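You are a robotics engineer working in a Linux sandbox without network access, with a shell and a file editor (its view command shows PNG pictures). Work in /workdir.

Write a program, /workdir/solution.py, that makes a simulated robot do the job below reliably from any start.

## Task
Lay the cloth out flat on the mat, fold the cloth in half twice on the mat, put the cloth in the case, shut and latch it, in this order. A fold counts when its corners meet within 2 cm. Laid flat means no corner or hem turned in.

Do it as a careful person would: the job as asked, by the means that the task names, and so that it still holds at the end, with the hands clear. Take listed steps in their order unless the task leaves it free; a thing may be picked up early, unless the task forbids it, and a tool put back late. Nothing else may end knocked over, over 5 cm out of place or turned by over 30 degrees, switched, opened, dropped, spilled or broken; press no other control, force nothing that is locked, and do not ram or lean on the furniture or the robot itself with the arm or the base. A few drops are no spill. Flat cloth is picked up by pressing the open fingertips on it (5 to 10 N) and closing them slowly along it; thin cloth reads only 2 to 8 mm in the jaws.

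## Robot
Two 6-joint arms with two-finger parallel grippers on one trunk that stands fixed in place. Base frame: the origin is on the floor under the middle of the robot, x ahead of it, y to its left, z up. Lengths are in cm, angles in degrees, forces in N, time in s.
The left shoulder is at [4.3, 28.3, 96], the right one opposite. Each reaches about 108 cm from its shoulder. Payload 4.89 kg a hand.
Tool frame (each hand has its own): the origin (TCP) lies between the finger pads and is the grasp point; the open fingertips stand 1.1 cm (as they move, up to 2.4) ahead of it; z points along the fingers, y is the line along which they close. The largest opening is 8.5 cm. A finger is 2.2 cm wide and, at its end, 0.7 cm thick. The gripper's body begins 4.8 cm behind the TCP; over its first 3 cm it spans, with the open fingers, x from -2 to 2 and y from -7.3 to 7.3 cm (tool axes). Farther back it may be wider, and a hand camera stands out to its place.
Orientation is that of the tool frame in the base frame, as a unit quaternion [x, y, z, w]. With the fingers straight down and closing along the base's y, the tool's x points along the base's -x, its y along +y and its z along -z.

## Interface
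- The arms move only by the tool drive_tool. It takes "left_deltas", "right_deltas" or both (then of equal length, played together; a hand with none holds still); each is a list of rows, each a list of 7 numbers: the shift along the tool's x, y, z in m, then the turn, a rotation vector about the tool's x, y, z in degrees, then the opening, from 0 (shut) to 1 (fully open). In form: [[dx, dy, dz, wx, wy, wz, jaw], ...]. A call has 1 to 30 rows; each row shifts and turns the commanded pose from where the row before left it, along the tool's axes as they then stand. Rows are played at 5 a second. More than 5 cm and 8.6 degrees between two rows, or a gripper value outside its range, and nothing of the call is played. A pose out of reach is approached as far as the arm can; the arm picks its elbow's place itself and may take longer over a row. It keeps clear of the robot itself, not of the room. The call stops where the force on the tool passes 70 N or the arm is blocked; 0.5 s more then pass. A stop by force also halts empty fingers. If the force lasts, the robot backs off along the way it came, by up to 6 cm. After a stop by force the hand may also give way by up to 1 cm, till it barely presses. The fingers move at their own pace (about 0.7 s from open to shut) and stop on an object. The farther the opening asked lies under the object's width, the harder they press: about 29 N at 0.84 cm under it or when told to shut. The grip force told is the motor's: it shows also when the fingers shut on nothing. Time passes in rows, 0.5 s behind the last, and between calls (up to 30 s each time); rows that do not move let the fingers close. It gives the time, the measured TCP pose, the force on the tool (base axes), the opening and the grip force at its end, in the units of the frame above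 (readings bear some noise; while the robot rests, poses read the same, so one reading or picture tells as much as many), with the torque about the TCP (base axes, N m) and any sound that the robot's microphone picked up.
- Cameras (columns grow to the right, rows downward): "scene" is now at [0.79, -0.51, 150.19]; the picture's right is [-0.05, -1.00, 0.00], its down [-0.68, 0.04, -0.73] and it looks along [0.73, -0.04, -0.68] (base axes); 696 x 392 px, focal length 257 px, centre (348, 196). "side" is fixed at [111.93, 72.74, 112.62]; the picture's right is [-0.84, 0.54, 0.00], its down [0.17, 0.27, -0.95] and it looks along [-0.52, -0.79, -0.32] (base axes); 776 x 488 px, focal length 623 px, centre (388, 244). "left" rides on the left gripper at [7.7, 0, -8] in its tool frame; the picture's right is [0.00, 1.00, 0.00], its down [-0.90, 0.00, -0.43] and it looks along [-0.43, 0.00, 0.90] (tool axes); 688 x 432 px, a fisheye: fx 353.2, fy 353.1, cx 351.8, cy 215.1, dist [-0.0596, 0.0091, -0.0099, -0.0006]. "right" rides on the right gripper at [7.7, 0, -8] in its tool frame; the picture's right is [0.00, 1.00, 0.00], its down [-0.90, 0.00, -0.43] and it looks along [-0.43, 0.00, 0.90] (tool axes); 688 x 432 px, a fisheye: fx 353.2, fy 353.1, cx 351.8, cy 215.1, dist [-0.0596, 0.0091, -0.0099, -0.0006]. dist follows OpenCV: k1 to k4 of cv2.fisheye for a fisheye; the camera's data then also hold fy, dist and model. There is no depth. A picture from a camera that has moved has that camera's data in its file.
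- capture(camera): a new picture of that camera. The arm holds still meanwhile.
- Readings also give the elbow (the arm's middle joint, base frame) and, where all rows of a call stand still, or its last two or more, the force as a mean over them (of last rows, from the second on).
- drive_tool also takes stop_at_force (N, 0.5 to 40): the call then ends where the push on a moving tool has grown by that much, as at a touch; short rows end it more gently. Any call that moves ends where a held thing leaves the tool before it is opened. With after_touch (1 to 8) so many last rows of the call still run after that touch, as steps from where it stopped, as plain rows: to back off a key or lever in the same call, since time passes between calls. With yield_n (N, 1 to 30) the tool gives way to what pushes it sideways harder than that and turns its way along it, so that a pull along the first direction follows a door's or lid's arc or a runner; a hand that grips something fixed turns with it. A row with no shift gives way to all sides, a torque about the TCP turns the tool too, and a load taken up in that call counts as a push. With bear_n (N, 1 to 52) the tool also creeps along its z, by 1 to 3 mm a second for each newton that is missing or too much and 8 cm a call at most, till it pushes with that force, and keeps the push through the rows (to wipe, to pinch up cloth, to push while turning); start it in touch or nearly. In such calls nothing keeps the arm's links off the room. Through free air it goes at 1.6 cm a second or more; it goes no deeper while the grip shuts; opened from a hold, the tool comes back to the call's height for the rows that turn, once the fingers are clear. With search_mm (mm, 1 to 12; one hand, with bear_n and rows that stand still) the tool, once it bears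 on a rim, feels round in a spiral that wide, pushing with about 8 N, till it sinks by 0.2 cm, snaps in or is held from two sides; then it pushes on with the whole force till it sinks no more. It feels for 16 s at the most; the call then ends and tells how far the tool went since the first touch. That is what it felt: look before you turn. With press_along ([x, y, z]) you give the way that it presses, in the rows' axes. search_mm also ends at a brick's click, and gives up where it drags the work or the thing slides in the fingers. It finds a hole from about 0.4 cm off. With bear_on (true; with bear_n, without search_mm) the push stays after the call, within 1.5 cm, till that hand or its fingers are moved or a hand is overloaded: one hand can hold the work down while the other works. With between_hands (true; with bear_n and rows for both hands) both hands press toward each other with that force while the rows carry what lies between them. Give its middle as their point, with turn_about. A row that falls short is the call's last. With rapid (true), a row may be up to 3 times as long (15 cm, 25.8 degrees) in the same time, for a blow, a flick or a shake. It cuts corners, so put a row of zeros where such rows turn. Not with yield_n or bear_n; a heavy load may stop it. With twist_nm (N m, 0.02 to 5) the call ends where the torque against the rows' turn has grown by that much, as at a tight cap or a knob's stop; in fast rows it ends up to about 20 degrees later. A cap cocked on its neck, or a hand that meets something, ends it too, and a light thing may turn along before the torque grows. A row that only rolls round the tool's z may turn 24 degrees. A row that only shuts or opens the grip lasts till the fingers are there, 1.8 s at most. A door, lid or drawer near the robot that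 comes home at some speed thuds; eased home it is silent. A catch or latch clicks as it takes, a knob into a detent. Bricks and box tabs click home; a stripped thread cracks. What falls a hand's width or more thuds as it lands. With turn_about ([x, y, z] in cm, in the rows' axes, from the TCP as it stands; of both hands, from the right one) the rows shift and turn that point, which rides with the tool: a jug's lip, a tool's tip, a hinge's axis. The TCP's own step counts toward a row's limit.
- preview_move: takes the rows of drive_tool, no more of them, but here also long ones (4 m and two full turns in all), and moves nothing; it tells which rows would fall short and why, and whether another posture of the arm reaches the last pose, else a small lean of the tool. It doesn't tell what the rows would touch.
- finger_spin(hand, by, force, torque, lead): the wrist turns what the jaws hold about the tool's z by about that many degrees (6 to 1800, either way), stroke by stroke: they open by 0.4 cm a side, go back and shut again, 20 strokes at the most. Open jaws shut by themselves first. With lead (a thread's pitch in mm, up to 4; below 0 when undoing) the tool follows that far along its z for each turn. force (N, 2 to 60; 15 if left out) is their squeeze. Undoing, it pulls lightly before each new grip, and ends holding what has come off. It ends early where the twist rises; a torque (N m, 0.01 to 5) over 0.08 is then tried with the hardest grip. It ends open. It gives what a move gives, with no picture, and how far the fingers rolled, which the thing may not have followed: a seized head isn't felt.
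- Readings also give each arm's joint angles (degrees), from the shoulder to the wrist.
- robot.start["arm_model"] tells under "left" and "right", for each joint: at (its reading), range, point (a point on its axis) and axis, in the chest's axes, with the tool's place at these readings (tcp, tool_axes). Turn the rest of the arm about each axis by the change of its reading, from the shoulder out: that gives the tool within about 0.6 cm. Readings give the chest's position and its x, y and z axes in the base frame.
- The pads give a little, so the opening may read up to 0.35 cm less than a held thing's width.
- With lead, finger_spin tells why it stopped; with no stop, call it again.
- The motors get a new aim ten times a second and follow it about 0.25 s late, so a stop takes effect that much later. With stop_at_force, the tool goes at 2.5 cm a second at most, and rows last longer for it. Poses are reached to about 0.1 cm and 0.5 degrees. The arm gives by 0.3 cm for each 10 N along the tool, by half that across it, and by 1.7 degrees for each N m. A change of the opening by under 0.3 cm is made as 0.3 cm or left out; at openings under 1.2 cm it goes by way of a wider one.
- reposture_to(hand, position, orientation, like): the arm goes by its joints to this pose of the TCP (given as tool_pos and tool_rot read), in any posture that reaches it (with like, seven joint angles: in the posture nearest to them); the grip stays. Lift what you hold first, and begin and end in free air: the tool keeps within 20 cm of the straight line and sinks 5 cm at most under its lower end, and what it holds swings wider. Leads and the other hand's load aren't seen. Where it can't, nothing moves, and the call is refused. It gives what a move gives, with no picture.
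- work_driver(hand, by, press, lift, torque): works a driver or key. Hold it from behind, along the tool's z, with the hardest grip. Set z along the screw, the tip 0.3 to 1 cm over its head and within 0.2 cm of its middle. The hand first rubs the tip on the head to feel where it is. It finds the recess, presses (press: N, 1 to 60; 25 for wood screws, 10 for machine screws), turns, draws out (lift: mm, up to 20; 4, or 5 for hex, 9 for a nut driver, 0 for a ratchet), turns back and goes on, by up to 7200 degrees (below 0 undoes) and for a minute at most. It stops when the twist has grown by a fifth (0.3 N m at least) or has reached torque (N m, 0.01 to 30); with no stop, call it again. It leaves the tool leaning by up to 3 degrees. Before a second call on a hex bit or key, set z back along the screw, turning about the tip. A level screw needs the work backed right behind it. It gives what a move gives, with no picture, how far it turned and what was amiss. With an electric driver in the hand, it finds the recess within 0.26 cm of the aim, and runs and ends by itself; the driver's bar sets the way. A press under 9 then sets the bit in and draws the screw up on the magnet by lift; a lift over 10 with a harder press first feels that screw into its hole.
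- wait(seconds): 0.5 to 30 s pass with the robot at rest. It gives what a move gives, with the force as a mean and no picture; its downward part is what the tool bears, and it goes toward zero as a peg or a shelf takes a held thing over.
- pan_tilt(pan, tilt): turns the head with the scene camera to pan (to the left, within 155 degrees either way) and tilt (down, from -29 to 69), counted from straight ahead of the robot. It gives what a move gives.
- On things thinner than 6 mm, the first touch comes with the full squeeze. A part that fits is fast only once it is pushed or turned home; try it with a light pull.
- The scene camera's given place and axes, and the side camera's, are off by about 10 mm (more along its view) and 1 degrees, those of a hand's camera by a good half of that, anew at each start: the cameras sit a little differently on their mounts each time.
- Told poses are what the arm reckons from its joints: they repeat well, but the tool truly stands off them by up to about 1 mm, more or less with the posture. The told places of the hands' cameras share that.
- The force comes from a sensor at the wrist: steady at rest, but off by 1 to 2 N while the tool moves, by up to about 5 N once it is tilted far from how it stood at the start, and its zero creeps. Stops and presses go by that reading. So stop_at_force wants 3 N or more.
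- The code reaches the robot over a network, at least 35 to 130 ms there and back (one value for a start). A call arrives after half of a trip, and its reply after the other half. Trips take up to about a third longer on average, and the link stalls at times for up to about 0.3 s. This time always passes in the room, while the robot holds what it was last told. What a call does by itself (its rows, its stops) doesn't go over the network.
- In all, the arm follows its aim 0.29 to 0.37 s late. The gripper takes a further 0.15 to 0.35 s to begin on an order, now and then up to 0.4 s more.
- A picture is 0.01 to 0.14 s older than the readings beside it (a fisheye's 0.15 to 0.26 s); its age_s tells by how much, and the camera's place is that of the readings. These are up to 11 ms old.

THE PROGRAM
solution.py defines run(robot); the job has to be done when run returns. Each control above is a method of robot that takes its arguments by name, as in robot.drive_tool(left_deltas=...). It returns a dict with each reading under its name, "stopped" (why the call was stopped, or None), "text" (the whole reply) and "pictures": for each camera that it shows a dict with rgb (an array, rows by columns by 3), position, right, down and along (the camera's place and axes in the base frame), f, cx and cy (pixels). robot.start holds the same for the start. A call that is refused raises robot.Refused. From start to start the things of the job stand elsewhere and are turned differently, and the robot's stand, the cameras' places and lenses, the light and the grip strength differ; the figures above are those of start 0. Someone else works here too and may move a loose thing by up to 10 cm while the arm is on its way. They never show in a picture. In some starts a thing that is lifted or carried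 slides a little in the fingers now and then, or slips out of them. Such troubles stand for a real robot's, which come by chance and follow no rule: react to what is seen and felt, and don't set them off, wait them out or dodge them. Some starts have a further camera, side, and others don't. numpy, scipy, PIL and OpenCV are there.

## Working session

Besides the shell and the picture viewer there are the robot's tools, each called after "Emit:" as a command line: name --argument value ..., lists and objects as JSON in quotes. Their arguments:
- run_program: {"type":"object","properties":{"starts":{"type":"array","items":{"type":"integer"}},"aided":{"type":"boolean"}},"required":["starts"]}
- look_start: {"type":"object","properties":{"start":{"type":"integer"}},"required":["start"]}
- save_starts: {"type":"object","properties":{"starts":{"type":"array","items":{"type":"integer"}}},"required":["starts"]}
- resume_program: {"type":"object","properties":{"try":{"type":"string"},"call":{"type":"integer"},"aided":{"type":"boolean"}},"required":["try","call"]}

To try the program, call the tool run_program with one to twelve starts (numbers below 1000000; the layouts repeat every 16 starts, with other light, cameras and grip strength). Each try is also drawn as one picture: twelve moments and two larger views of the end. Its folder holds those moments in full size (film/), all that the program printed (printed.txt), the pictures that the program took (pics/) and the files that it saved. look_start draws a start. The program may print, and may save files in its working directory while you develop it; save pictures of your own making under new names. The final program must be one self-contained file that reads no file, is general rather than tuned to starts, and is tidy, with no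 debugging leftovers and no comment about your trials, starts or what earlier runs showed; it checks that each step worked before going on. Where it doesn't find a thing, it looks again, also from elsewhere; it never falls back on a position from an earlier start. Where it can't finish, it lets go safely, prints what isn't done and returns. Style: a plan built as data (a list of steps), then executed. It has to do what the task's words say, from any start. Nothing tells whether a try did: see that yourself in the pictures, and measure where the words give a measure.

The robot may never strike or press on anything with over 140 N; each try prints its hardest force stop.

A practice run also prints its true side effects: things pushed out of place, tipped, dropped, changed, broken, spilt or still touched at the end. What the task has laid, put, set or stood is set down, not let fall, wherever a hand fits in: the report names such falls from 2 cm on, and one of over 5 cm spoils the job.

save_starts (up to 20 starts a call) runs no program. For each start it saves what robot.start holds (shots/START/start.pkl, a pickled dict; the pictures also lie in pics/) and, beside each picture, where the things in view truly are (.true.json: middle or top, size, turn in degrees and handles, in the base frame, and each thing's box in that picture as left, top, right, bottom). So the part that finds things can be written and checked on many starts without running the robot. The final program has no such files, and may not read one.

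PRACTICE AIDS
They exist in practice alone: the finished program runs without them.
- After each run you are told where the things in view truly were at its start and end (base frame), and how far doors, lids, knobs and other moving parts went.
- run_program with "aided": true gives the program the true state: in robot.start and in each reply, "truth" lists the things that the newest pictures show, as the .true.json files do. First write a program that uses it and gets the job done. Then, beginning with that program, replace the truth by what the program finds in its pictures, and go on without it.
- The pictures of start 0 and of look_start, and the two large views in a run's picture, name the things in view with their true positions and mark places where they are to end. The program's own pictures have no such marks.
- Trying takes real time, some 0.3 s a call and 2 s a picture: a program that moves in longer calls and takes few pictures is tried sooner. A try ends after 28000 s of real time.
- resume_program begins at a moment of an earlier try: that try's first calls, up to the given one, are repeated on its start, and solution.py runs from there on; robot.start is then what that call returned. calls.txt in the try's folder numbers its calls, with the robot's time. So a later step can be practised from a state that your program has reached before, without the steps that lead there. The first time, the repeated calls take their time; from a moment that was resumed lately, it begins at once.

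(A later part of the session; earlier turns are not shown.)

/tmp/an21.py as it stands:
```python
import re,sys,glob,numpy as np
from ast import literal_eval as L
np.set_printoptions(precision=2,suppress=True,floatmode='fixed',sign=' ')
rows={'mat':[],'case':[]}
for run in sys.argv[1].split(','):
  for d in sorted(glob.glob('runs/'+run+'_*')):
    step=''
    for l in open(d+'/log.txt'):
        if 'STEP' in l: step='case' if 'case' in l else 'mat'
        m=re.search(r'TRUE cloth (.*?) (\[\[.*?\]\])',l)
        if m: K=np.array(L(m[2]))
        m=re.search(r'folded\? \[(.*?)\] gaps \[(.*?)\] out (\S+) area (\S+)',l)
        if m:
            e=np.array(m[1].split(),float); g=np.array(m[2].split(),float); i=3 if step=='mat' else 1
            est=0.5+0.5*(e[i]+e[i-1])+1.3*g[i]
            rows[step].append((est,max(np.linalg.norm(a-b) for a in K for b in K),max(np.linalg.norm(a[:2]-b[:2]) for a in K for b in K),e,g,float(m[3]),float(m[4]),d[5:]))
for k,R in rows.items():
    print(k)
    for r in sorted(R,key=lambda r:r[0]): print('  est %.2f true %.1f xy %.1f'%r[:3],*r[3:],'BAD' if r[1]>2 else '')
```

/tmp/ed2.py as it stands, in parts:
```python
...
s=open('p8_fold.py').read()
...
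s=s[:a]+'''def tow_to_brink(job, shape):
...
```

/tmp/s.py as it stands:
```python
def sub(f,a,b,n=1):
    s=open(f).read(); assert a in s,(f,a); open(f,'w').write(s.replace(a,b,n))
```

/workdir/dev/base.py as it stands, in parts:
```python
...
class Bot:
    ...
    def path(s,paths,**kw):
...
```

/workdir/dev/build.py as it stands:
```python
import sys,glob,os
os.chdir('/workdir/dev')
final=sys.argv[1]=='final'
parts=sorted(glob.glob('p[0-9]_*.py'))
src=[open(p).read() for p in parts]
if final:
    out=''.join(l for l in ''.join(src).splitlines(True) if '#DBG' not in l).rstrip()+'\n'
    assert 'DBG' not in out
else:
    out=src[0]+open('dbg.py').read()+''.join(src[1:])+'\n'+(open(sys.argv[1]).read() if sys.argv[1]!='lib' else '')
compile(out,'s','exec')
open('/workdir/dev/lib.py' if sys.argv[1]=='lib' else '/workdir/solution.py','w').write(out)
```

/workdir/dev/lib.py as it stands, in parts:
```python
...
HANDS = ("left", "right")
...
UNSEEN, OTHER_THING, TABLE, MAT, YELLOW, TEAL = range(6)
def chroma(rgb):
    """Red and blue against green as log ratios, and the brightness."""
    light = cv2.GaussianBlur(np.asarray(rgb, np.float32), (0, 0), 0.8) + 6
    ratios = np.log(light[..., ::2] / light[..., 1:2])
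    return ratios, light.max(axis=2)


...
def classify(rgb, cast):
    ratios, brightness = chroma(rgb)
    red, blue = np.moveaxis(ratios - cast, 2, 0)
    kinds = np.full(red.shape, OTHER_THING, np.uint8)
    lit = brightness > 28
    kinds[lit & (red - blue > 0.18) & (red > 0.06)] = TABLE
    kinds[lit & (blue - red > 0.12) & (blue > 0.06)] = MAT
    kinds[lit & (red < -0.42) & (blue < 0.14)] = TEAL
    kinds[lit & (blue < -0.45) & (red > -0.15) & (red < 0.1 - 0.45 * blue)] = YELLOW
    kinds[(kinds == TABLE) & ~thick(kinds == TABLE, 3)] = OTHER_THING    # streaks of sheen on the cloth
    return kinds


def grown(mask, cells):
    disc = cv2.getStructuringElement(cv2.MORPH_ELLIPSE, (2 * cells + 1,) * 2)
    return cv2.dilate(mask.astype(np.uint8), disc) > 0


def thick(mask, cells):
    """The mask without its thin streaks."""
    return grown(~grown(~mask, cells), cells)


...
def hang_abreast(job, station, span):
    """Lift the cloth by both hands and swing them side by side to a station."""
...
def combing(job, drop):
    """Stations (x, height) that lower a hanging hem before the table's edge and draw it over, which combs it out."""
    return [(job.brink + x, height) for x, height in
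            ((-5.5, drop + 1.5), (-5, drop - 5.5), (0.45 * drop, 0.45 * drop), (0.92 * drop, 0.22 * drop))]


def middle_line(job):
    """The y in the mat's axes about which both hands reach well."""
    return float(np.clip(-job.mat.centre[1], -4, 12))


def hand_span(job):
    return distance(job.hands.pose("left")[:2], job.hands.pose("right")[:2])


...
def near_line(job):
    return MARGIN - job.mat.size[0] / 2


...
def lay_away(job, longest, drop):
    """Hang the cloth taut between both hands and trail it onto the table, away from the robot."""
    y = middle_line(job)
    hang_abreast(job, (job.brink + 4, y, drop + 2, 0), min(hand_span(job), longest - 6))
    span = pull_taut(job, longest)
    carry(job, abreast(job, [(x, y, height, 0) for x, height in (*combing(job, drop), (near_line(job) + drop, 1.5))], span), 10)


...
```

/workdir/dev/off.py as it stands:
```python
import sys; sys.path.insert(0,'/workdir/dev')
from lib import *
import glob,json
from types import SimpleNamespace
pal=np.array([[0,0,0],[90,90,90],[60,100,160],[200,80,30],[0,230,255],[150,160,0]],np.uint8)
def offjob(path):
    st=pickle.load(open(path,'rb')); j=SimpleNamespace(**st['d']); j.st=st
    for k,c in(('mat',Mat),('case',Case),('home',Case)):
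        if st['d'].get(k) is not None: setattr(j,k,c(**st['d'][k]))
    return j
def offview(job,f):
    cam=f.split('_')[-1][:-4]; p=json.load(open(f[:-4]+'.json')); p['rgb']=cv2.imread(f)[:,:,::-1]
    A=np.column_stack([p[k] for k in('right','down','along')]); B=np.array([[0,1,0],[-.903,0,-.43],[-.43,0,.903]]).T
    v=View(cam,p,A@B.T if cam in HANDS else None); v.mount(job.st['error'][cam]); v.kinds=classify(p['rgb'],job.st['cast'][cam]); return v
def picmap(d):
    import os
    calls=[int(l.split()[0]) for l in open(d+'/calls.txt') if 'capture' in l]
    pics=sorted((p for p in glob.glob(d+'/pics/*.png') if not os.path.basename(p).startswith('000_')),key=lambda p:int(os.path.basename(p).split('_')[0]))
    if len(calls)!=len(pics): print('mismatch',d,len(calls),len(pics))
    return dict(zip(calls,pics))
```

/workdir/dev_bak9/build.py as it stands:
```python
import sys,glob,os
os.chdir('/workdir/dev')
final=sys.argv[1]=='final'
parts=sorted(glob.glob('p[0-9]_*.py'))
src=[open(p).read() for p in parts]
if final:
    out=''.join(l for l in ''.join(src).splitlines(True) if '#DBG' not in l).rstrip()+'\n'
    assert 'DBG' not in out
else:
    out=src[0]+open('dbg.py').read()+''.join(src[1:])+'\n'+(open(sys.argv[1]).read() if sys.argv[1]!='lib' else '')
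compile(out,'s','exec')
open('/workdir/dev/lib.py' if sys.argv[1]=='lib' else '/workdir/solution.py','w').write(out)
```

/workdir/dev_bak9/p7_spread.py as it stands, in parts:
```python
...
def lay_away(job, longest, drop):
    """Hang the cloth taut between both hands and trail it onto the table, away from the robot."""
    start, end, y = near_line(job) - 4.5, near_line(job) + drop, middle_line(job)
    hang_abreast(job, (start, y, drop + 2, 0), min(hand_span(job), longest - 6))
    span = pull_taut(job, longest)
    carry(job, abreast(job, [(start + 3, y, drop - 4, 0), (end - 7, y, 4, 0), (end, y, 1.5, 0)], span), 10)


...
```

```bash
cd /workdir; python3 /tmp/an5.py 104; python3 /tmp/an21.py 103,104
```

```text
12 
   @123 lay the cloth out flat: <0.30> f? | l3/45:.2 <0.47> L32.2 r1/45:.23 S34.2 <0.35> l0/45:.2 S18.5 <0.66> f? | !!the fingers did not get hold of the hem!! 
   @369 lay the cloth out flat: <0.59> f? | l1/45:.23 <0.44> L29.6 r3/45:.2 S27.7 <0.37> l2/45:.23 S19.2 <0.77> f? | FACE[0.2, 0.2] S23.9 <1.00> f? 
   @565 fold the cloth once: l2/45:.23(13) 
   @626 fold the cloth again: FACE[0.2, 0.23] <0.27> 
   @679 put the cloth in the case: r2/45:.2(18) FACE[0.23] 
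   @774 lay the cloth out flat: <0.27> f? | r2/45:.2(8) <0.25> f? | l2/45:.36 l3/0:.76(5) l2/-45:.2 <0.31> L26.4 r0/45:.2 S24.1 <0.40> l1/45:.2 S19.9 <0.33> f? | l2/45:.23 <0.33> L28.3 r0/45:.23 S29.7 <0.47> l1/45:.26
13 
   @124 lay the cloth out flat: <0.25> f? | l2/45:.24 <0.31> L22.0 l0/45:.16 <0.36> L27.5 r3/45:.88 r3/0:.0* r3/-45:.2 S25.9 <0.44> !!the cloth slipped out of the fingers!! 
   @322 lay the cloth out flat: <0.44> f? | l2/45:.2 <0.32> L26.0 r0/45:.2 S28.2 <0.39> l1/45:.24 S19.8 <0.66> f? | !!the fingers did not get hold of the hem!! 
   @565 lay the cloth out flat: <0.54> f? | l1/45:.2 <0.41> L25.8 r3/45:.2 S25.3 <0.39> l2/45:.28 l2/0:.24 S19.5 <0.66> f? | FACE[0.16, 0.16] S23.7 <1.00> f? 
   @797 fold the cloth once: l2/0:.24(14) 
   @858 fold the cloth again: FACE[0.24, 0.24] <0.27> 
   @909 put the cloth in the case: r1/0:.2(18) FACE[0.24] 
   @1005 lay the cloth out flat: <0.27> f? | r3/0:.2(8) <0.26> f? | l0/45:.28 <0.41> L25.2
14 
   @132 lay the cloth out flat: <0.25> f? | l2/45:.31 l2/0:.27(5) <0.26> L25.5 r0/45:.35 r1/0:.0* r1/-45:.0* r1/45:.16 S26.0 <0.44> l1/45:.12* l3/0:.0* l3/-45:.2 S23.8 <0.29> f? | l2/45:.16 <0.35> L29.1 r0/45:.31 r0/0:.31 r0/-45:.16 S29.2 <0.35> <0.39> f? | l1/45:.16 <0.42> L29.5 r3/45:.23 S30.7 <0.51> l2/45:.0* l2/0:.23 S21.5 <0.53> f? | l1/45:.23 <0.34> L29.3 r3/45:.2 S31.1 <0.44> l2/45:.0* l2/0:.16 S18.5 <0.86> f? | FACE[0.16, 0.16] S24.5 <0.99> f? 
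   @940 fold the cloth once: l0/0:.23(14) 
   @999 fold the cloth again: FACE[0.2, 0.2] <0.27> 
   @1051 put the cloth in the case: r3/0:.23(17)
15 
   @127 lay the cloth out flat: <0.32> f? | l2/45:.21 <0.49> L31.0 r0/45:.21 S27.7 <0.37> l1/45:.16 S17.1 <0.82> f? | FACE[0.16, 0.16] S24.2 <1.00> f? 
   @359 fold the cloth once: l1/45:.21(14) 
   @420 fold the cloth again: FACE[0.21, 0.21] <0.27> !!the corners do not meet on the mat!! 
   @481 lay the cloth out flat: f? | l1/45:.29(11) l1/0:.16(12) <0.37> L27.2 r2/45:.21 !!a hand did not get through (stopped in row 14!! 
   @578 lay the cloth out flat: <0.23> f? | l0/45:.28 <0.30> L21.9 l2/45:.23 <0.29> L24.9 r0/45:.21 S29.9 <0.42> l1/45:.23 S16.3 <0.72> f? | FACE[0.16, 0.16] S24.3 <0.97> f? | FACE[0.16, 0.16] S25.0 <1.00> f? | FACE[0.16, 0.16] S25.1 <1.00> f? | FACE[0.16, 0.16] S25.0 <1.00> f? 
   @1010 fold the cloth once: l2/45:.21(14) 
   @1071 fold the cloth again: FACE[0.21, 0.21]
16 
   @130 lay the cloth out flat: <0.25> f? | l2/45:.2 <0.47> L32.0 r0/45:.2 S35.0 <0.46> l3/45:.24 S21.1 <0.77> f? | FACE[0.15, 0.15] S24.2 <0.98> f? | <1.00> f? | FACE[0.15, 0.15] S24.6 <1.00> f? 
   @430 fold the cloth once: l1/45:.2(13) 
   @494 fold the cloth again: FACE[0.2, 0.2] <0.27> 
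   @547 put the cloth in the case: r1/45:.15(18) FACE[0.24] 
   @642 lay the cloth out flat: <0.27> f? | r1/45:.2(8) <0.26> f? | l1/45:.2 <0.45> L30.4 r3/45:.2 S31.5 <0.47> l0/45:.0* l0/0:.2 S17.5 <0.53> f? | l3/45:.2 <0.29> L27.6 r0/45:.2 S24.9 <0.53> l0/45:.53 l0/0:.2 S17.5 <0.63> f? | FACE[0.15, 0.2] S24.2 <0.98> f? |
17 
   @129 lay the cloth out flat: <0.30> f? | l2/45:.19 <0.42> L24.0 r0/45:.19 S25.5 <0.38> l1/45:.15 S14.8 <0.61> f? | FACE[0.15, 0.15] S17.6 <0.99> f? | <1.00> f? 
   @385 fold the cloth once: l2/45:.25(14) 
   @447 fold the cloth again: FACE[0.19, 0.19] <0.27> 
   @500 put the cloth in the case: r1/45:.19(17) FACE[0.28] !!the cloth has come unfolded in the case!! 
   @598 lay the cloth out flat: <0.28> f? | r1/45:.15(7) <0.27> f? | l2/45:.19 <0.35> L30.6 r0/45:.19 S30.5 <0.46> l1/45:.0* l1/0:.0* l1/-45:.19 S22.8 <0.39> f? | l3/45:.15 <0.26> L16.6 l0/45:.28(6) <0.40> L20.9 l3/45:.25 <0.44> L28.8 r1/45:.15 S31.4 <0.47> l0/45:.47 l0/0:.28 l0/-45:.25 S20.8
19 
   @130 lay the cloth out flat: <0.27> f? | l2/45:.2 <0.27> L17.3 l1/45:.28 <0.34> L22.8 l2/45:.24 <0.40> L27.6 r1/45:.16 S28.9 <0.55> l2/45:.2 S21.6 !!the cloth slipped out of the fingers!! 
   @381 lay the cloth out flat: <0.25> f? | l0/45:.2 <0.44> L31.2 r2/45:.24 S30.9 <0.41> l3/45:.32 l3/0:.2 S18.6 <0.57> f? | l0/45:.24 <0.38> L31.3 r2/45:.16 S35.1 <0.48> l1/45:.2 S20.4 <0.73> f? | FACE[0.16, 0.16] S24.6 <1.00> f? 
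   @744 fold the cloth once: l3/45:.2(14) 
   @802 fold the cloth again: FACE[0.2, 0.2] !!a hand did not get through (stopped in row 23!! 
   @856 lay the cloth out flat: <0.26> f? | l3/45:.24(7) <0.31> L18.3 l1/45:.24 <0.41> L27.5 r3/45:.16 S26.8 <0.39> l0/45:.0* l0/0:.16 S20.6 <0.30> f? | !!the cloth is out of the left hand's reach!! 
   @1077 lay the cloth out flat: <0.30> f? | !!the cloth is out of the left hand's reach!! 
   @1092 lay the cloth out flat: <0.30> f? |
20 
   @122 lay the cloth out flat: <0.27> f? | l2/45:.22 <0.37> L28.8 r0/45:.18 S30.7 <0.51> l3/45:.52 l3/0:.0* l3/-45:.18 S24.8 <0.85> f? | FACE[0.15, 0.15] S24.9 <1.00> f? 
   @392 fold the cloth once: l3/-45:.18(14) 
   @452 fold the cloth again: FACE[0.22, 0.22] <0.27> 
   @504 put the cloth in the case: r1/-45:.18(18) FACE[0.22] 
   @594 lay the cloth out flat: <0.27> f? | r1/-45:.18(9) <0.25> f? | l3/45:.07 l3/0:.78(6) l3/-45:.59(7) <0.28> L16.1 l1/45:.22 <0.35> L27.4 r3/45:.18 S33.8 <0.47> l2/45:.18 S20.3 <0.83> f? | !!the cloth is no longer where it was!! 
   @900 lay the cloth out flat: <0.82> f? | l1/45:.18 <0.37> L27.1 r3/45:.18(5) S27.5 <0.49> l2/45:.48 l2/0:.18 S22.1 <0.72> f? | FACE[0.18, 0.15]
22 
   @130 lay the cloth out flat: <0.25> f? | l2/45:.29 <0.44> L28.6 r0/45:.21 S29.8 <0.52> l3/45:.36 l3/0:.16 S22.6 <0.77> f? | !!the cloth is no longer where it was!! 
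   @341 lay the cloth out flat: <0.83> f? | l1/45:.21 <0.31> L24.7 r0/45:.36 r0/0:.29 S24.5 <0.42> l2/45:.16 S23.3 <0.42> f? | l1/45:.21 <0.40> L27.2 r3/45:.16 S30.5 <0.40> l2/45:.21 S16.0 <0.66> f? | FACE[0.16, 0.16] S18.3 <0.88> f? | !!the cloth is no longer where it was!! 
   @766 lay the cloth out flat: <0.83> f? | l0/45:.21 <0.38> L25.5 r2/45:.21 S25.0 <0.43> l3/45:.29 l1/0:.16 S19.9 <0.55> f? | l1/45:.23 <0.48> L30.3 r3/45:.21 S30.8 <0.41> l2/45:.23 S19.8 <0.75> f? |
23 
   @123 lay the cloth out flat: <0.25> f? | l2/45:.19 <0.51> L28.8 r0/45:.16 S29.3 <0.51> l3/45:.0* l1/0:.13* l1/-45:.26 S23.0 <0.60> f? | FACE[0.26, 0.16] S21.2 <0.95> f? | FACE[0.16, 0.16] S24.8 <0.99> f? 
   @440 fold the cloth once: l1/-45:.19(14) !!the fingers did not take the cloth by its ver!! 
   @492 lay the cloth out flat: <0.89> f? | FACE[0.16, 0.19] S24.3 <1.00> f? 
   @570 fold the cloth once: l2/-45:.19(14) 
   @630 fold the cloth again: FACE[0.19, 0.26] <0.27> 
   @683 put the cloth in the case: r0/-45:.35(18) FACE[0.26] 
   @780 lay the cloth out flat: <0.28> f? | r0/-45:.19(8) <0.25> f? | l2/45:.29 <0.30> L24.6 r3/45:.32 r3/0:.29 S23.9 <0.35> <0.36> f? | l0/45:.16(8) <0.46> L25.8 r1/45:.19 S28.8 <0.40> l1/45:.29 l1/0:.32 l2/-45:.19 S25.2
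24 
   @125 lay the cloth out flat: <0.34> f? | l3/45:.29 <0.38> L27.2 r0/45:.2 S27.4 <0.40> <0.42> f? | l1/45:.24 <0.26> L23.8 r3/45:.0* r0/0:.15 S26.1 !!a hand did not get through (stopped in row 6 !! 
   @342 lay the cloth out flat: <0.26> f? | l2/45:.2 <0.38> L30.5 r2/45:.2 S29.8 <0.56> l3/45:.15 S20.7 <0.84> f? | FACE[0.15, 0.15] S24.3 <1.00> f? 
   @555 fold the cloth once: l0/45:.2(14) !!the fingers did not take the cloth by its ver!! 
   @596 lay the cloth out flat: <0.86> f? | FACE[0.15, 0.15] S24.4 <1.00> f? 
   @672 fold the cloth once: l0/45:.2(14) 
   @732 fold the cloth again: FACE[0.2, 0.2] <0.27> !!the corners do not meet on the mat!! 
   @791 lay the cloth out flat: f? | l0/45:.97(10) l0/0:.04*(11) l0/-45:.2(12) <0.35> L26.6 r1/45:.0* r1/0:.2 S26.9 <0.35> l1/45:.24 S17.1 <0.46> f? | l0/45:.15 <0.41> L28.1 r2/45:.2 S28.5 <0.47> l3/45:.24 S20.4
27 
   @123 lay the cloth out flat: <0.26> f? | l2/45:.19 <0.32> L24.1 r0/45:.19 S20.9 <0.47> l1/45:.19 S14.9 <0.58> f? | FACE[0.16, 0.16] S18.9 <0.76> f? | FACE[0.16, 0.9] FACE[0.16, 0.26] S16.0 <0.79> f? | FACE[0.16, 0.16] S19.2 <0.81> f? | FACE[0.16, 0.16] S16.9 <0.81> f? | !!the cloth is no longer where it was!! 
   @589 lay the cloth out flat: <0.72> f? | l0/45:.19 <0.43> L31.5 r2/45:.16 S34.1 <0.60> l3/45:.19 S22.8 <0.82> f? | FACE[0.16, 0.16] S24.8 <0.99> f? | <0.99> f? | FACE[0.16, 0.16] S24.9 <1.00> f? 
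   @857 fold the cloth once: l3/45:.26(14) 
   @917 fold the cloth again: FACE[0.26, 0.19] <0.26> 
   @968 put the cloth in the case: r0/45:.19(17) FACE[0.26] 
   @1057 lay the cloth out flat: <0.27> f? | r0/45:.16(8)
parity 0 turn 0 11 miss 0 thick 1
parity 0 turn 45 70 miss 4 thick 8
parity 1 turn 0 12 miss 6 thick 1
parity 1 turn 45 64 miss 6 thick 6
mat
  est 0.81 true 2.3 xy 2.1 [ 0.27  0.56  0.16 -0.22] [ 0.06  0.34  0.14  0.26] 0.18 0.262 103_start98 BAD
  est 0.83 true 0.4 xy 0.4 [ 0.30  0.76 -0.02  0.05] [ 0.14  0.33  0.22  0.24] 0.18 0.265 104_start123 
  est 1.08 true 1.2 xy 1.1 [-0.05  0.21  0.12  0.31] [ 0.20  0.11  0.26  0.28] 0.24 0.261 104_start114 
  est 1.09 true 2.7 xy 2.6 [ 0.36  0.38  0.19  0.31] [ 0.25  0.18  0.20  0.26] 0.17 0.266 103_start96 BAD
  est 1.23 true 1.0 xy 1.0 [ 0.40  0.44  0.23  0.73] [ 0.28  0.09  0.40  0.19] 0.21 0.272 104_start113 
  est 1.23 true 1.2 xy 1.2 [ 0.21  0.57  0.51  0.02] [ 0.23  0.34  0.32  0.36] 0.23 0.266 103_start96 
  est 1.27 true 1.0 xy 0.6 [ 0.39  0.60  0.43  0.19] [ 0.14  0.30  0.27  0.35] 0.2 0.27 103_start99 
  est 1.28 true 1.4 xy 1.3 [ 0.30  0.42 -0.19  0.82] [ 0.26  0.39  0.27  0.36] 0.16 0.267 104_start116 
  est 1.35 true 2.7 xy 1.3 [-0.12  0.43  0.16  0.17] [ 0.37  0.22  0.30  0.53] 0.22 0.259 104_start127 BAD
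  est 1.38 true 0.7 xy 0.6 [ 0.12  0.45  0.25  0.27] [ 0.13  0.08  0.31  0.48] 0.29 0.265 103_start111 
  est 1.39 true 1.6 xy 1.1 [ 0.59  0.37  0.17  0.47] [ 0.22  0.30  0.42  0.44] 0.27 0.269 103_start108 
  est 1.43 true 1.2 xy 0.7 [ 0.11  0.16  0.41  0.22] [ 0.07  0.31  0.20  0.47] 0.33 0.263 103_start107 
  est 1.45 true 0.7 xy 0.7 [ 0.39  0.39  0.19  0.60] [ 0.30  0.24  0.42  0.43] 0.2 0.268 104_start120 
  est 1.52 true 1.0 xy 0.9 [ 0.59  0.29  0.15  0.78] [ 0.44  0.14  0.23  0.43] 0.16 0.271 104_start112 
  est 1.53 true 0.9 xy 0.9 [ 0.43  0.30  0.21  0.70] [ 0.43  0.24  0.14  0.44] 0.26 0.27 103_start107 
  est 1.54 true 3.1 xy 3.1 [ 0.14  0.43  0.40  0.51] [ 0.31  0.32  0.26  0.45] 0.26 0.268 103_start100 BAD
  est 1.58 true 1.0 xy 0.9 [ 0.22  0.48  0.25  0.16] [ 0.15  0.31  0.18  0.67] 0.19 0.263 103_start97 
  est 1.61 true 1.4 xy 1.4 [ 0.56  0.39  0.58  0.94] [ 0.63  0.22  0.75  0.27] 0.23 0.277 103_start106 
  est 1.62 true 1.0 xy 1.0 [ 0.53  0.29  0.07  0.61] [ 0.18  0.42  0.16  0.60] 0.22 0.268 103_start103 
  est 1.83 true 1.6 xy 1.6 [ 0.25  0.15  0.24  0.66] [ 0.58  0.19  0.06  0.68] 0.25 0.266 104_start117 
  est 2.09 true 1.1 xy 0.9 [ 0.14  0.33  0.53  0.62] [ 0.12  0.23  0.54  0.78] 0.28 0.27 104_start124 
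  est 2.37 true 1.9 xy 1.9 [ 0.19  0.36  0.78  0.87] [ 0.56  0.24  0.43  0.80] 0.27 0.274 103_start101 
  est 2.56 true 1.2 xy 1.2 [ 0.37  0.56  0.67  1.06] [ 0.17  0.17  0.24  0.92] 0.18 0.279 104_start115 
case
  est 0.98 true 2.8 xy 2.4 [ 0.05  0.14  0.97 -0.33] [ 0.16  0.30  0.44  0.06] 0.17 0.261 103_start100 BAD
  est 1.06 true 0.9 xy 0.9 [ 0.22 -0.15  0.56 -0.22] [ 0.23  0.40  0.31  0.27] 0.16 0.257 104_start116 
  est 1.17 true 1.4 xy 1.1 [ 0.14  0.10  0.70 -0.24] [ 0.51  0.42  0.37  0.07] 0.34 0.26 104_start127 
  est 1.19 true 1.5 xy 1.5 [ 0.43  0.03  1.51 -0.11] [ 0.42  0.35  0.90  0.03] 0.18 0.268 103_start106 
  est 1.27 true 0.9 xy 0.9 [ 0.43 -0.05  0.56 -0.39] [ 0.37  0.45  0.36  0.06] 0.19 0.258 104_start120 
  est 1.41 true 1.2 xy 1.0 [ 0.53  0.10  0.39 -0.24] [ 0.23  0.46  0.17  0.02] 0.35 0.261 104_start112 
  est 1.59 true 1.6 xy 1.6 [ 1.02  0.19  0.53 -0.53] [ 0.23  0.37  0.21  0.07] 0.28 0.264 103_start107 
  est 1.61 true 1.5 xy 1.5 [ 0.68  0.14  0.61 -0.47] [ 0.20  0.54  0.49  0.05] 0.26 0.262 103_start111 
  est 1.66 true 1.6 xy 1.6 [ 1.58 -0.25  0.77  0.63] [ 0.74  0.38  0.25  0.09] 0.28 0.278 104_start123 
  est 1.67 true 1.5 xy 1.5 [ 0.65  0.12  0.92 -0.49] [ 0.20  0.60  0.56  0.04] 0.32 0.264 103_start107 
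  est 1.80 true 1.2 xy 1.2 [ 1.03 -0.05  0.62  0.15] [ 0.53  0.62  0.41  0.14] 0.54 0.27 104_start113 
  est 1.91 true 1.1 xy 1.1 [ 0.34  0.66  0.34 -0.31] [ 0.89  0.70  0.45  0.21] 0.17 0.26 103_start97 
  est 2.00 true 0.9 xy 0.9 [ 0.77  0.18  0.42 -0.22] [ 0.20  0.79  0.16  0.06] 0.19 0.264 103_start108 
  est 2.01 true 3.1 xy 2.4 [ 1.52  0.17  0.91 -0.52] [ 0.18  0.51  0.40  0.12] 0.42 0.272 103_start99 BAD
  est 2.03 true 2.9 xy 2.5 [ 1.52  0.27  0.69  0.13] [ 0.53  0.49  0.40  0.06] 0.36 0.276 103_start96 BAD
  est 2.06 true 1.4 xy 1.2 [ 0.65  0.10  0.67 -0.03] [ 0.30  0.91  0.40  0.09] 0.27 0.266 103_start103 
  est 2.42 true 2.7 xy 2.6 [ 1.31  0.59  0.85 -0.48] [ 0.09  0.75  0.23  0.05] 0.36 0.275 103_start98 BAD
  est 2.64 true 2.5 xy 2.3 [ 1.88  0.19  0.51 -0.29] [ 0.22  0.85  0.07  0.05] 0.22 0.273 103_start96 BAD
  est 3.90 true 3.3 xy 3.3 [ 2.72  1.09  0.22 -0.99] [ 0.17  1.15  0.45  0.20] 0.32 0.277 104_start117 BAD
```

```bash
cd /workdir; cp -r dev dev_bak10; cd dev; cat > /tmp/ed1.py <<'EOF'
exec(open('/tmp/s.py').read())
sub('p7_spread.py','''    y = middle_line(job)
    hang_abreast(job, (job.brink + 4, y, drop + 2, 0), min(hand_span(job), longest - 6))
''','''    start, end, y = near_line(job) - 4.5, near_line(job) + drop, middle_line(job)
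    hang_abreast(job, (start, y, drop + 2, 0), min(hand_span(job), longest - 6))
''')
sub('p7_spread.py','''[(x, y, height, 0) for x, height in (*combing(job, drop), (near_line(job) + drop, 1.5))]''','''[(start + 3, y, drop - 4, 0), (end - 7, y, 4, 0), (end, y, 1.5, 0)]''')
EOF
python3 /tmp/ed1.py; python3 build.py lib; cat > /tmp/t2.py <<'EOF'
import sys; sys.path.insert(0,'/workdir/dev')
from off import *
import lib, random
def classify2(rgb, cast):
    ratios, brightness = chroma(rgb)
    red, blue = np.moveaxis(ratios - cast, 2, 0)
    kinds=classify(rgb,cast)
    new=(brightness>28)&(red+blue<-0.17)&(blue<-0.28)&(red>-0.05)&(kinds!=YELLOW)
    return kinds,new
random.seed(1)
res=[]
for d in sorted(glob.glob('/workdir/runs/104_start*')+glob.glob('/workdir/runs/103_start*')):
    job=offjob(sorted(glob.glob(d+'/state_3_*.pkl'))[0]); pics=picmap(d)
    ks=[k for k in pics if pics[k].split('_')[-1][:-4] in HANDS and k>45]
    for c in random.sample(ks,14):
        v=offview(job,pics[c]); kinds,new=classify2(v.picture['rgb'],job.st['cast'][v.camera])
        far=new&~grown(kinds==YELLOW,3)
        res.append((far.sum(),d,c,v,new))
res.sort(key=lambda r:-r[0])
print([(r[0],r[1][-3:],r[2]) for r in res[:40]]); print(np.percentile([r[0] for r in res],[50,75,90]))
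ims=[]
for r in res[:12]:
    im=r[3].picture['rgb'][:,:,::-1].copy(); k=pal[r[3].kinds].copy(); k[r[4]]=(255,0,255)
    ims.append(cv2.resize(np.hstack([im,k]),None,fx=.45,fy=.45,interpolation=cv2.INTER_AREA))
cv2.imwrite('/tmp/m.png',np.vstack([np.hstack(ims[i:i+3]) for i in range(0,12,3)]))
EOF
python3 /tmp/t2.py
```

```text
[(np.int64(20604), '106', 411), (np.int64(18153), '115', 435), (np.int64(17694), '111', 458), (np.int64(16991), '127', 426), (np.int64(16889), '101', 203), (np.int64(16833), '112', 261), (np.int64(16832), '114', 464), (np.int64(16457), '113', 366), (np.int64(16321), '122', 151), (np.int64(16166), 't96', 383), (np.int64(15928), '108', 509), (np.int64(15845), '123', 268), (np.int64(15823), '124', 251), (np.int64(15611), 't98', 506), (np.int64(15482), '116', 189), (np.int64(15454), '108', 227), (np.int64(15381), '123', 205), (np.int64(15358), '101', 461), (np.int64(15288), '115', 141), (np.int64(14961), '100', 141), (np.int64(14958), '115', 159), (np.int64(14690), '116', 185), (np.int64(14634), '119', 365), (np.int64(14556), '124', 301), (np.int64(14318), 't99', 223), (np.int64(14147), 't98', 362), (np.int64(13951), '115', 434), (np.int64(13937), '120', 171), (np.int64(13773), '122', 304), (np.int64(13657), '104', 162), (np.int64(13643), '104', 161), (np.int64(13532), '108', 447), (np.int64(13409), '108', 446), (np.int64(13358), '100', 383), (np.int64(13001), '122', 295), (np.int64(12811), '127', 202), (np.int64(12749), 't98', 453), (np.int64(12595), '103', 193), (np.int64(12561), '116', 186), (np.int64(12463), '115', 214)]
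[  198.    4133.25 13179.5 ]
```

View /tmp/m.png

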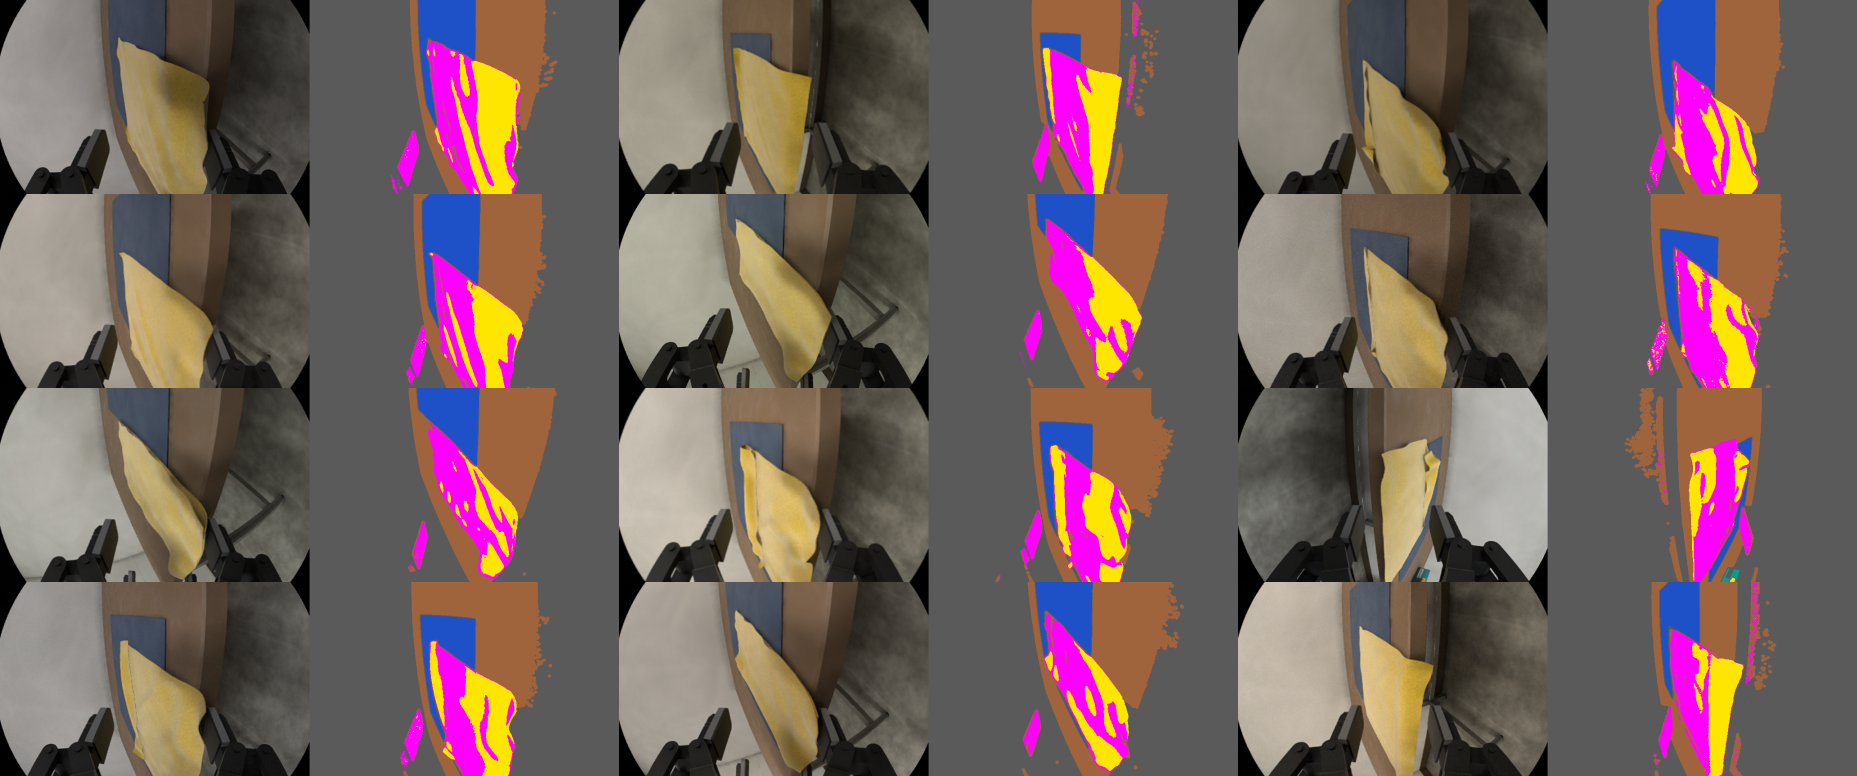

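```bash
cd /workdir/dev; cat > /tmp/ed2.py <<'EOF'
exec(open('/tmp/s.py').read())
sub('p3_vision.py','''    kinds[lit & (blue < -0.45) & (red > -0.15) & (red < 0.1 - 0.45 * blue)] = YELLOW
''','''    kinds[lit & (blue < -0.45) & (red > -0.15) & (red < 0.1 - 0.45 * blue)] = YELLOW
    if (kinds == TABLE).any():    # at a grazing angle the cloth looks pale, yet brighter than the table
        pale = (red + blue < -0.16) & (blue < -0.28) & (red > -0.05) & (kinds != YELLOW)
        kinds[thick(pale & (brightness > 1.2 * np.median(brightness[kinds == TABLE])), 1)] = YELLOW
''')
EOF
cp lib.py /tmp/libold.py; python3 /tmp/ed2.py; python3 build.py lib; cat > /tmp/t2.py <<'EOF'
import sys; sys.path.insert(0,'/workdir/dev'); sys.path.insert(0,'/tmp')
from off import *
import lib, random, libold
random.seed(2)
res=[]
for d in sorted(glob.glob('/workdir/runs/104_start*')+glob.glob('/workdir/runs/103_start*')):
    job=offjob(sorted(glob.glob(d+'/state_3_*.pkl'))[0]); pics=picmap(d)
    ks=[k for k in pics if pics[k].split('_')[-1][:-4] in HANDS and k>5]
    for c in random.sample(ks,24):
        v=offview(job,pics[c]); old=libold.classify(v.picture['rgb'],job.st['cast'][v.camera]); new=(v.kinds==YELLOW)&(old!=YELLOW)
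        n,lab=cv2.connectedComponents((v.kinds==YELLOW).astype(np.uint8))
        good=np.isin(lab,np.unique(lab[old==YELLOW]))
        down=v.axes[2,2]<-0.75
        res.append(((new&~good).sum(),(new.sum() if down else 0),d,c,v,new,old))
ims=[]
for key in (0,1):
  res.sort(key=lambda r:-r[key])
  print([(int(r[key]),r[2][-3:],r[3]) for r in res[:20]])
  for r in res[:6]:
    im=r[4].picture['rgb'][:,:,::-1].copy(); k=pal[r[6]].copy(); k[r[5]]=(255,0,255)
    ims.append(cv2.resize(np.hstack([im,k]),None,fx=.45,fy=.45,interpolation=cv2.INTER_AREA))
cv2.imwrite('/tmp/m.png',np.vstack([np.hstack(ims[i:i+3]) for i in range(0,12,3)]))
EOF
python3 /tmp/t2.py
```

```text
[(1257, 't97', 348), (669, '108', 26), (668, 't98', 509), (160, '127', 413), (140, '113', 476), (83, '115', 163), (68, '113', 26), (32, 't96', 451), (28, '103', 231), (21, 't96', 478), (21, 't96', 487), (21, '116', 253), (17, 't96', 488), (17, '115', 227), (12, '108', 289), (11, '107', 250), (11, 't99', 384), (11, '127', 246), (10, 't96', 150), (10, '113', 64)]
[(4088, '116', 299), (3221, 't99', 402), (3029, 't97', 348), (2390, '120', 200), (1884, '120', 335), (1845, '100', 291), (1732, '113', 476), (1669, 't96', 175), (1607, '113', 455), (1548, '112', 412), (1441, '107', 96), (1325, '106', 80), (1266, '124', 427), (1246, '107', 250), (1189, '103', 427), (1100, 't99', 384), (1012, '100', 232), (1011, '127', 518), (899, '106', 228), (875, '103', 485)]
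```

View /tmp/m.png

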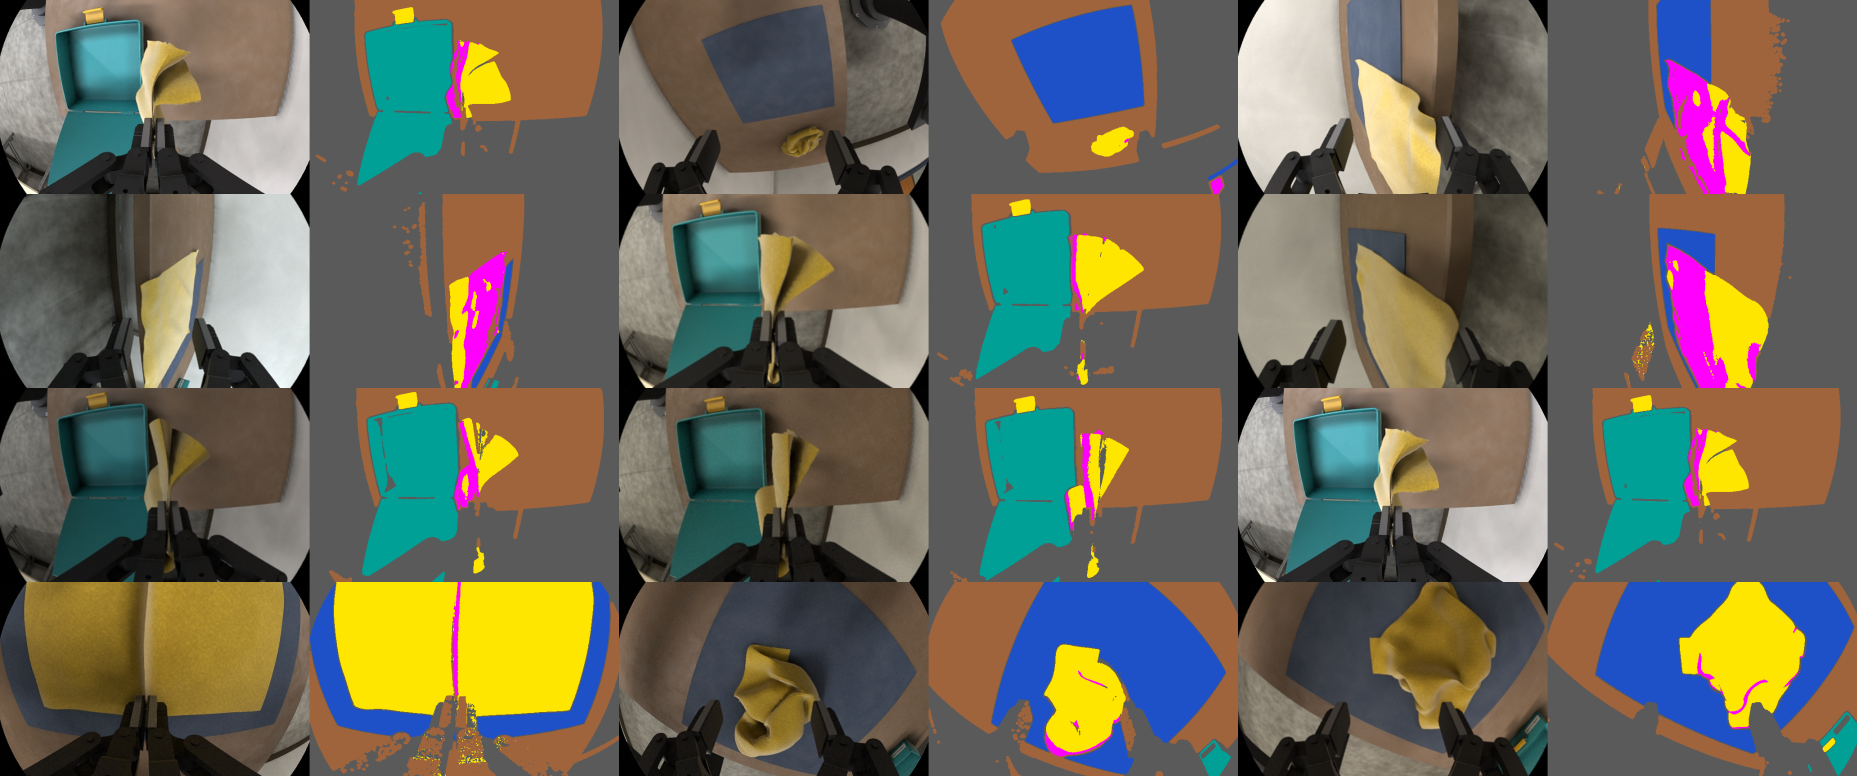

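```bash
cd /workdir; python3 /tmp/an20.py 104; cat /tmp/an11.py | head -60
```

```text
104_start112 [277 565s est [ 0.2  0.5  0.2  0.5] true [ 0.2  0.5  0.0  0.3]
104_start113 [382 797s est [ 0.1 -0.2  0.0  0.3] true [ 0.0  0.0  0.0  0.5]
104_start114 [426 940s est [-0.2  0.3  0.0 -0.2] true [ 0.0  0.3  0.0  0.0]
104_start115 [179 359s est [ 0.2  0.1  0.1 -0.0] true [ 0.0  0.0  0.0  0.1]
104_start115 [479 1010s est [ 0.2  0.1  0.0  0.0] true [ 0.0  0.0  0.0  0.0]
104_start116 [205 430s est [ 0.0  0.2  0.5 -0.0] true [ 0.0  0.0  0.2  0.0]
104_start116 [507 1095s est [ 0.1  0.6  1.6  0.8] true [ 0.0  0.5  2.0  1.2]
104_start117 [190 385s est [-0.2 -0.1 -0.1 -0.1] true [ 0.0  0.0  0.0  0.1]
104_start119 [327 744s est [-0.0 -0.2  0.1  0.2] true [ 0.0  0.0  0.0  0.2]
104_start120 [190 392s est [ 0.1  0.1  0.1  0.5] true [ 0.0  0.0  0.0  0.4]
104_start123 [224 440s est [-0.1 -0.1 -0.0 -0.2] true [ 0.0  0.0  0.0  0.0]
104_start123 [287 570s est [-0.0 -0.2  0.1 -0.1] true [ 0.0  0.0  0.0  0.0]
104_start124 [267 555s est [-0.2 -0.1  0.0 -0.2] true [ 0.0  0.0  0.3  0.0]
104_start124 [330 672s est [-0.1 -0.1  0.1 -0.1] true [ 0.0  0.0  0.3  0.0]
104_start127 [442 857s est [ 0.2  1.1  1.1  0.2] true [ 0.0  0.7  1.0  0.0]
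# ply offsets in cloth axes (u along first crease to the open end, v from first crease to hems)
import re,sys,glob,numpy as np
from ast import literal_eval as L
np.set_printoptions(precision=1,suppress=True,floatmode='fixed',sign=' ')
AX={'released':[[-1,0],[0,-1]],'face':[[-1,0],[0,-1]],'laid':[[-1,0],[0,-1]],'towed':[[0,-1],[1,0]],'face2':[[0,-1],[1,0]],'stowed':[[0,1],[1,0]]}
rows=[]
for run in sys.argv[1].split(','):
  for d in sorted(glob.glob('runs/'+run+'_*')):
    H=None
    for l in open(d+'/log.txt'):
        if 'STEP lay' in l or 'TROUBLE' in l: H=None
        if H is not None:
            m=re.search(r'places (\[.*?\]) (\[.*?\]) (\[.*?\])',l)
            if m: row['oh2' if 'towed' in row else 'oh']=m[3]
            m=re.search(r'SPREAD (\S+)',l)
            if m: row['e2' if 'towed' in row else 'e']=m[1]
            m=re.search(r'FACE (\[.*?\])',l)
            if m and 'towed' not in row: row['F']=row.get('F','')+m[1]
        m=re.search(r'TRUE cloth (.*?) (\[\[.*?\]\])',l)
        if not m: continue
        K=np.array(L(m[2])); t=m[1]
        if t=='pinched':
            left=np.argsort(-K[:,1])[:2]; right=np.argsort(-K[:,1])[2:]
            H=right[np.argsort(K[right,0])]; F=left[np.argsort(K[left,0])]; row={'n':run+'/'+d.split('start')[1]}; rows.append(row)
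        if H is None: continue
        if t=='face' and 'towed' in row: t='face2'
        if t in AX:
            A=np.array(AX[t]); f=lambda v:A@v[:2]
            row[t]=(f(K[H[1]]-K[H[0]]),f(K[F[1]]-K[F[0]]),f(K[H].mean(0)-K[F].mean(0)),max(np.linalg.norm(a-b) for a in K for b in K))
for r in rows:
    if 'laid' not in r: continue
    print(r['n'],'oh',r.get('oh'),r.get('F'),'est',r.get('e'),'oh2',r.get('oh2'),'est2',r.get('e2'))
    for k in ('released','laid','towed','stowed'):
        if k in r: print('      %-8s'%k,'H',r[k][0],'F',r[k][1],*(['H-F',r[k][2],'max %.1f'%r[k][3]] if k!='released' else []))
```

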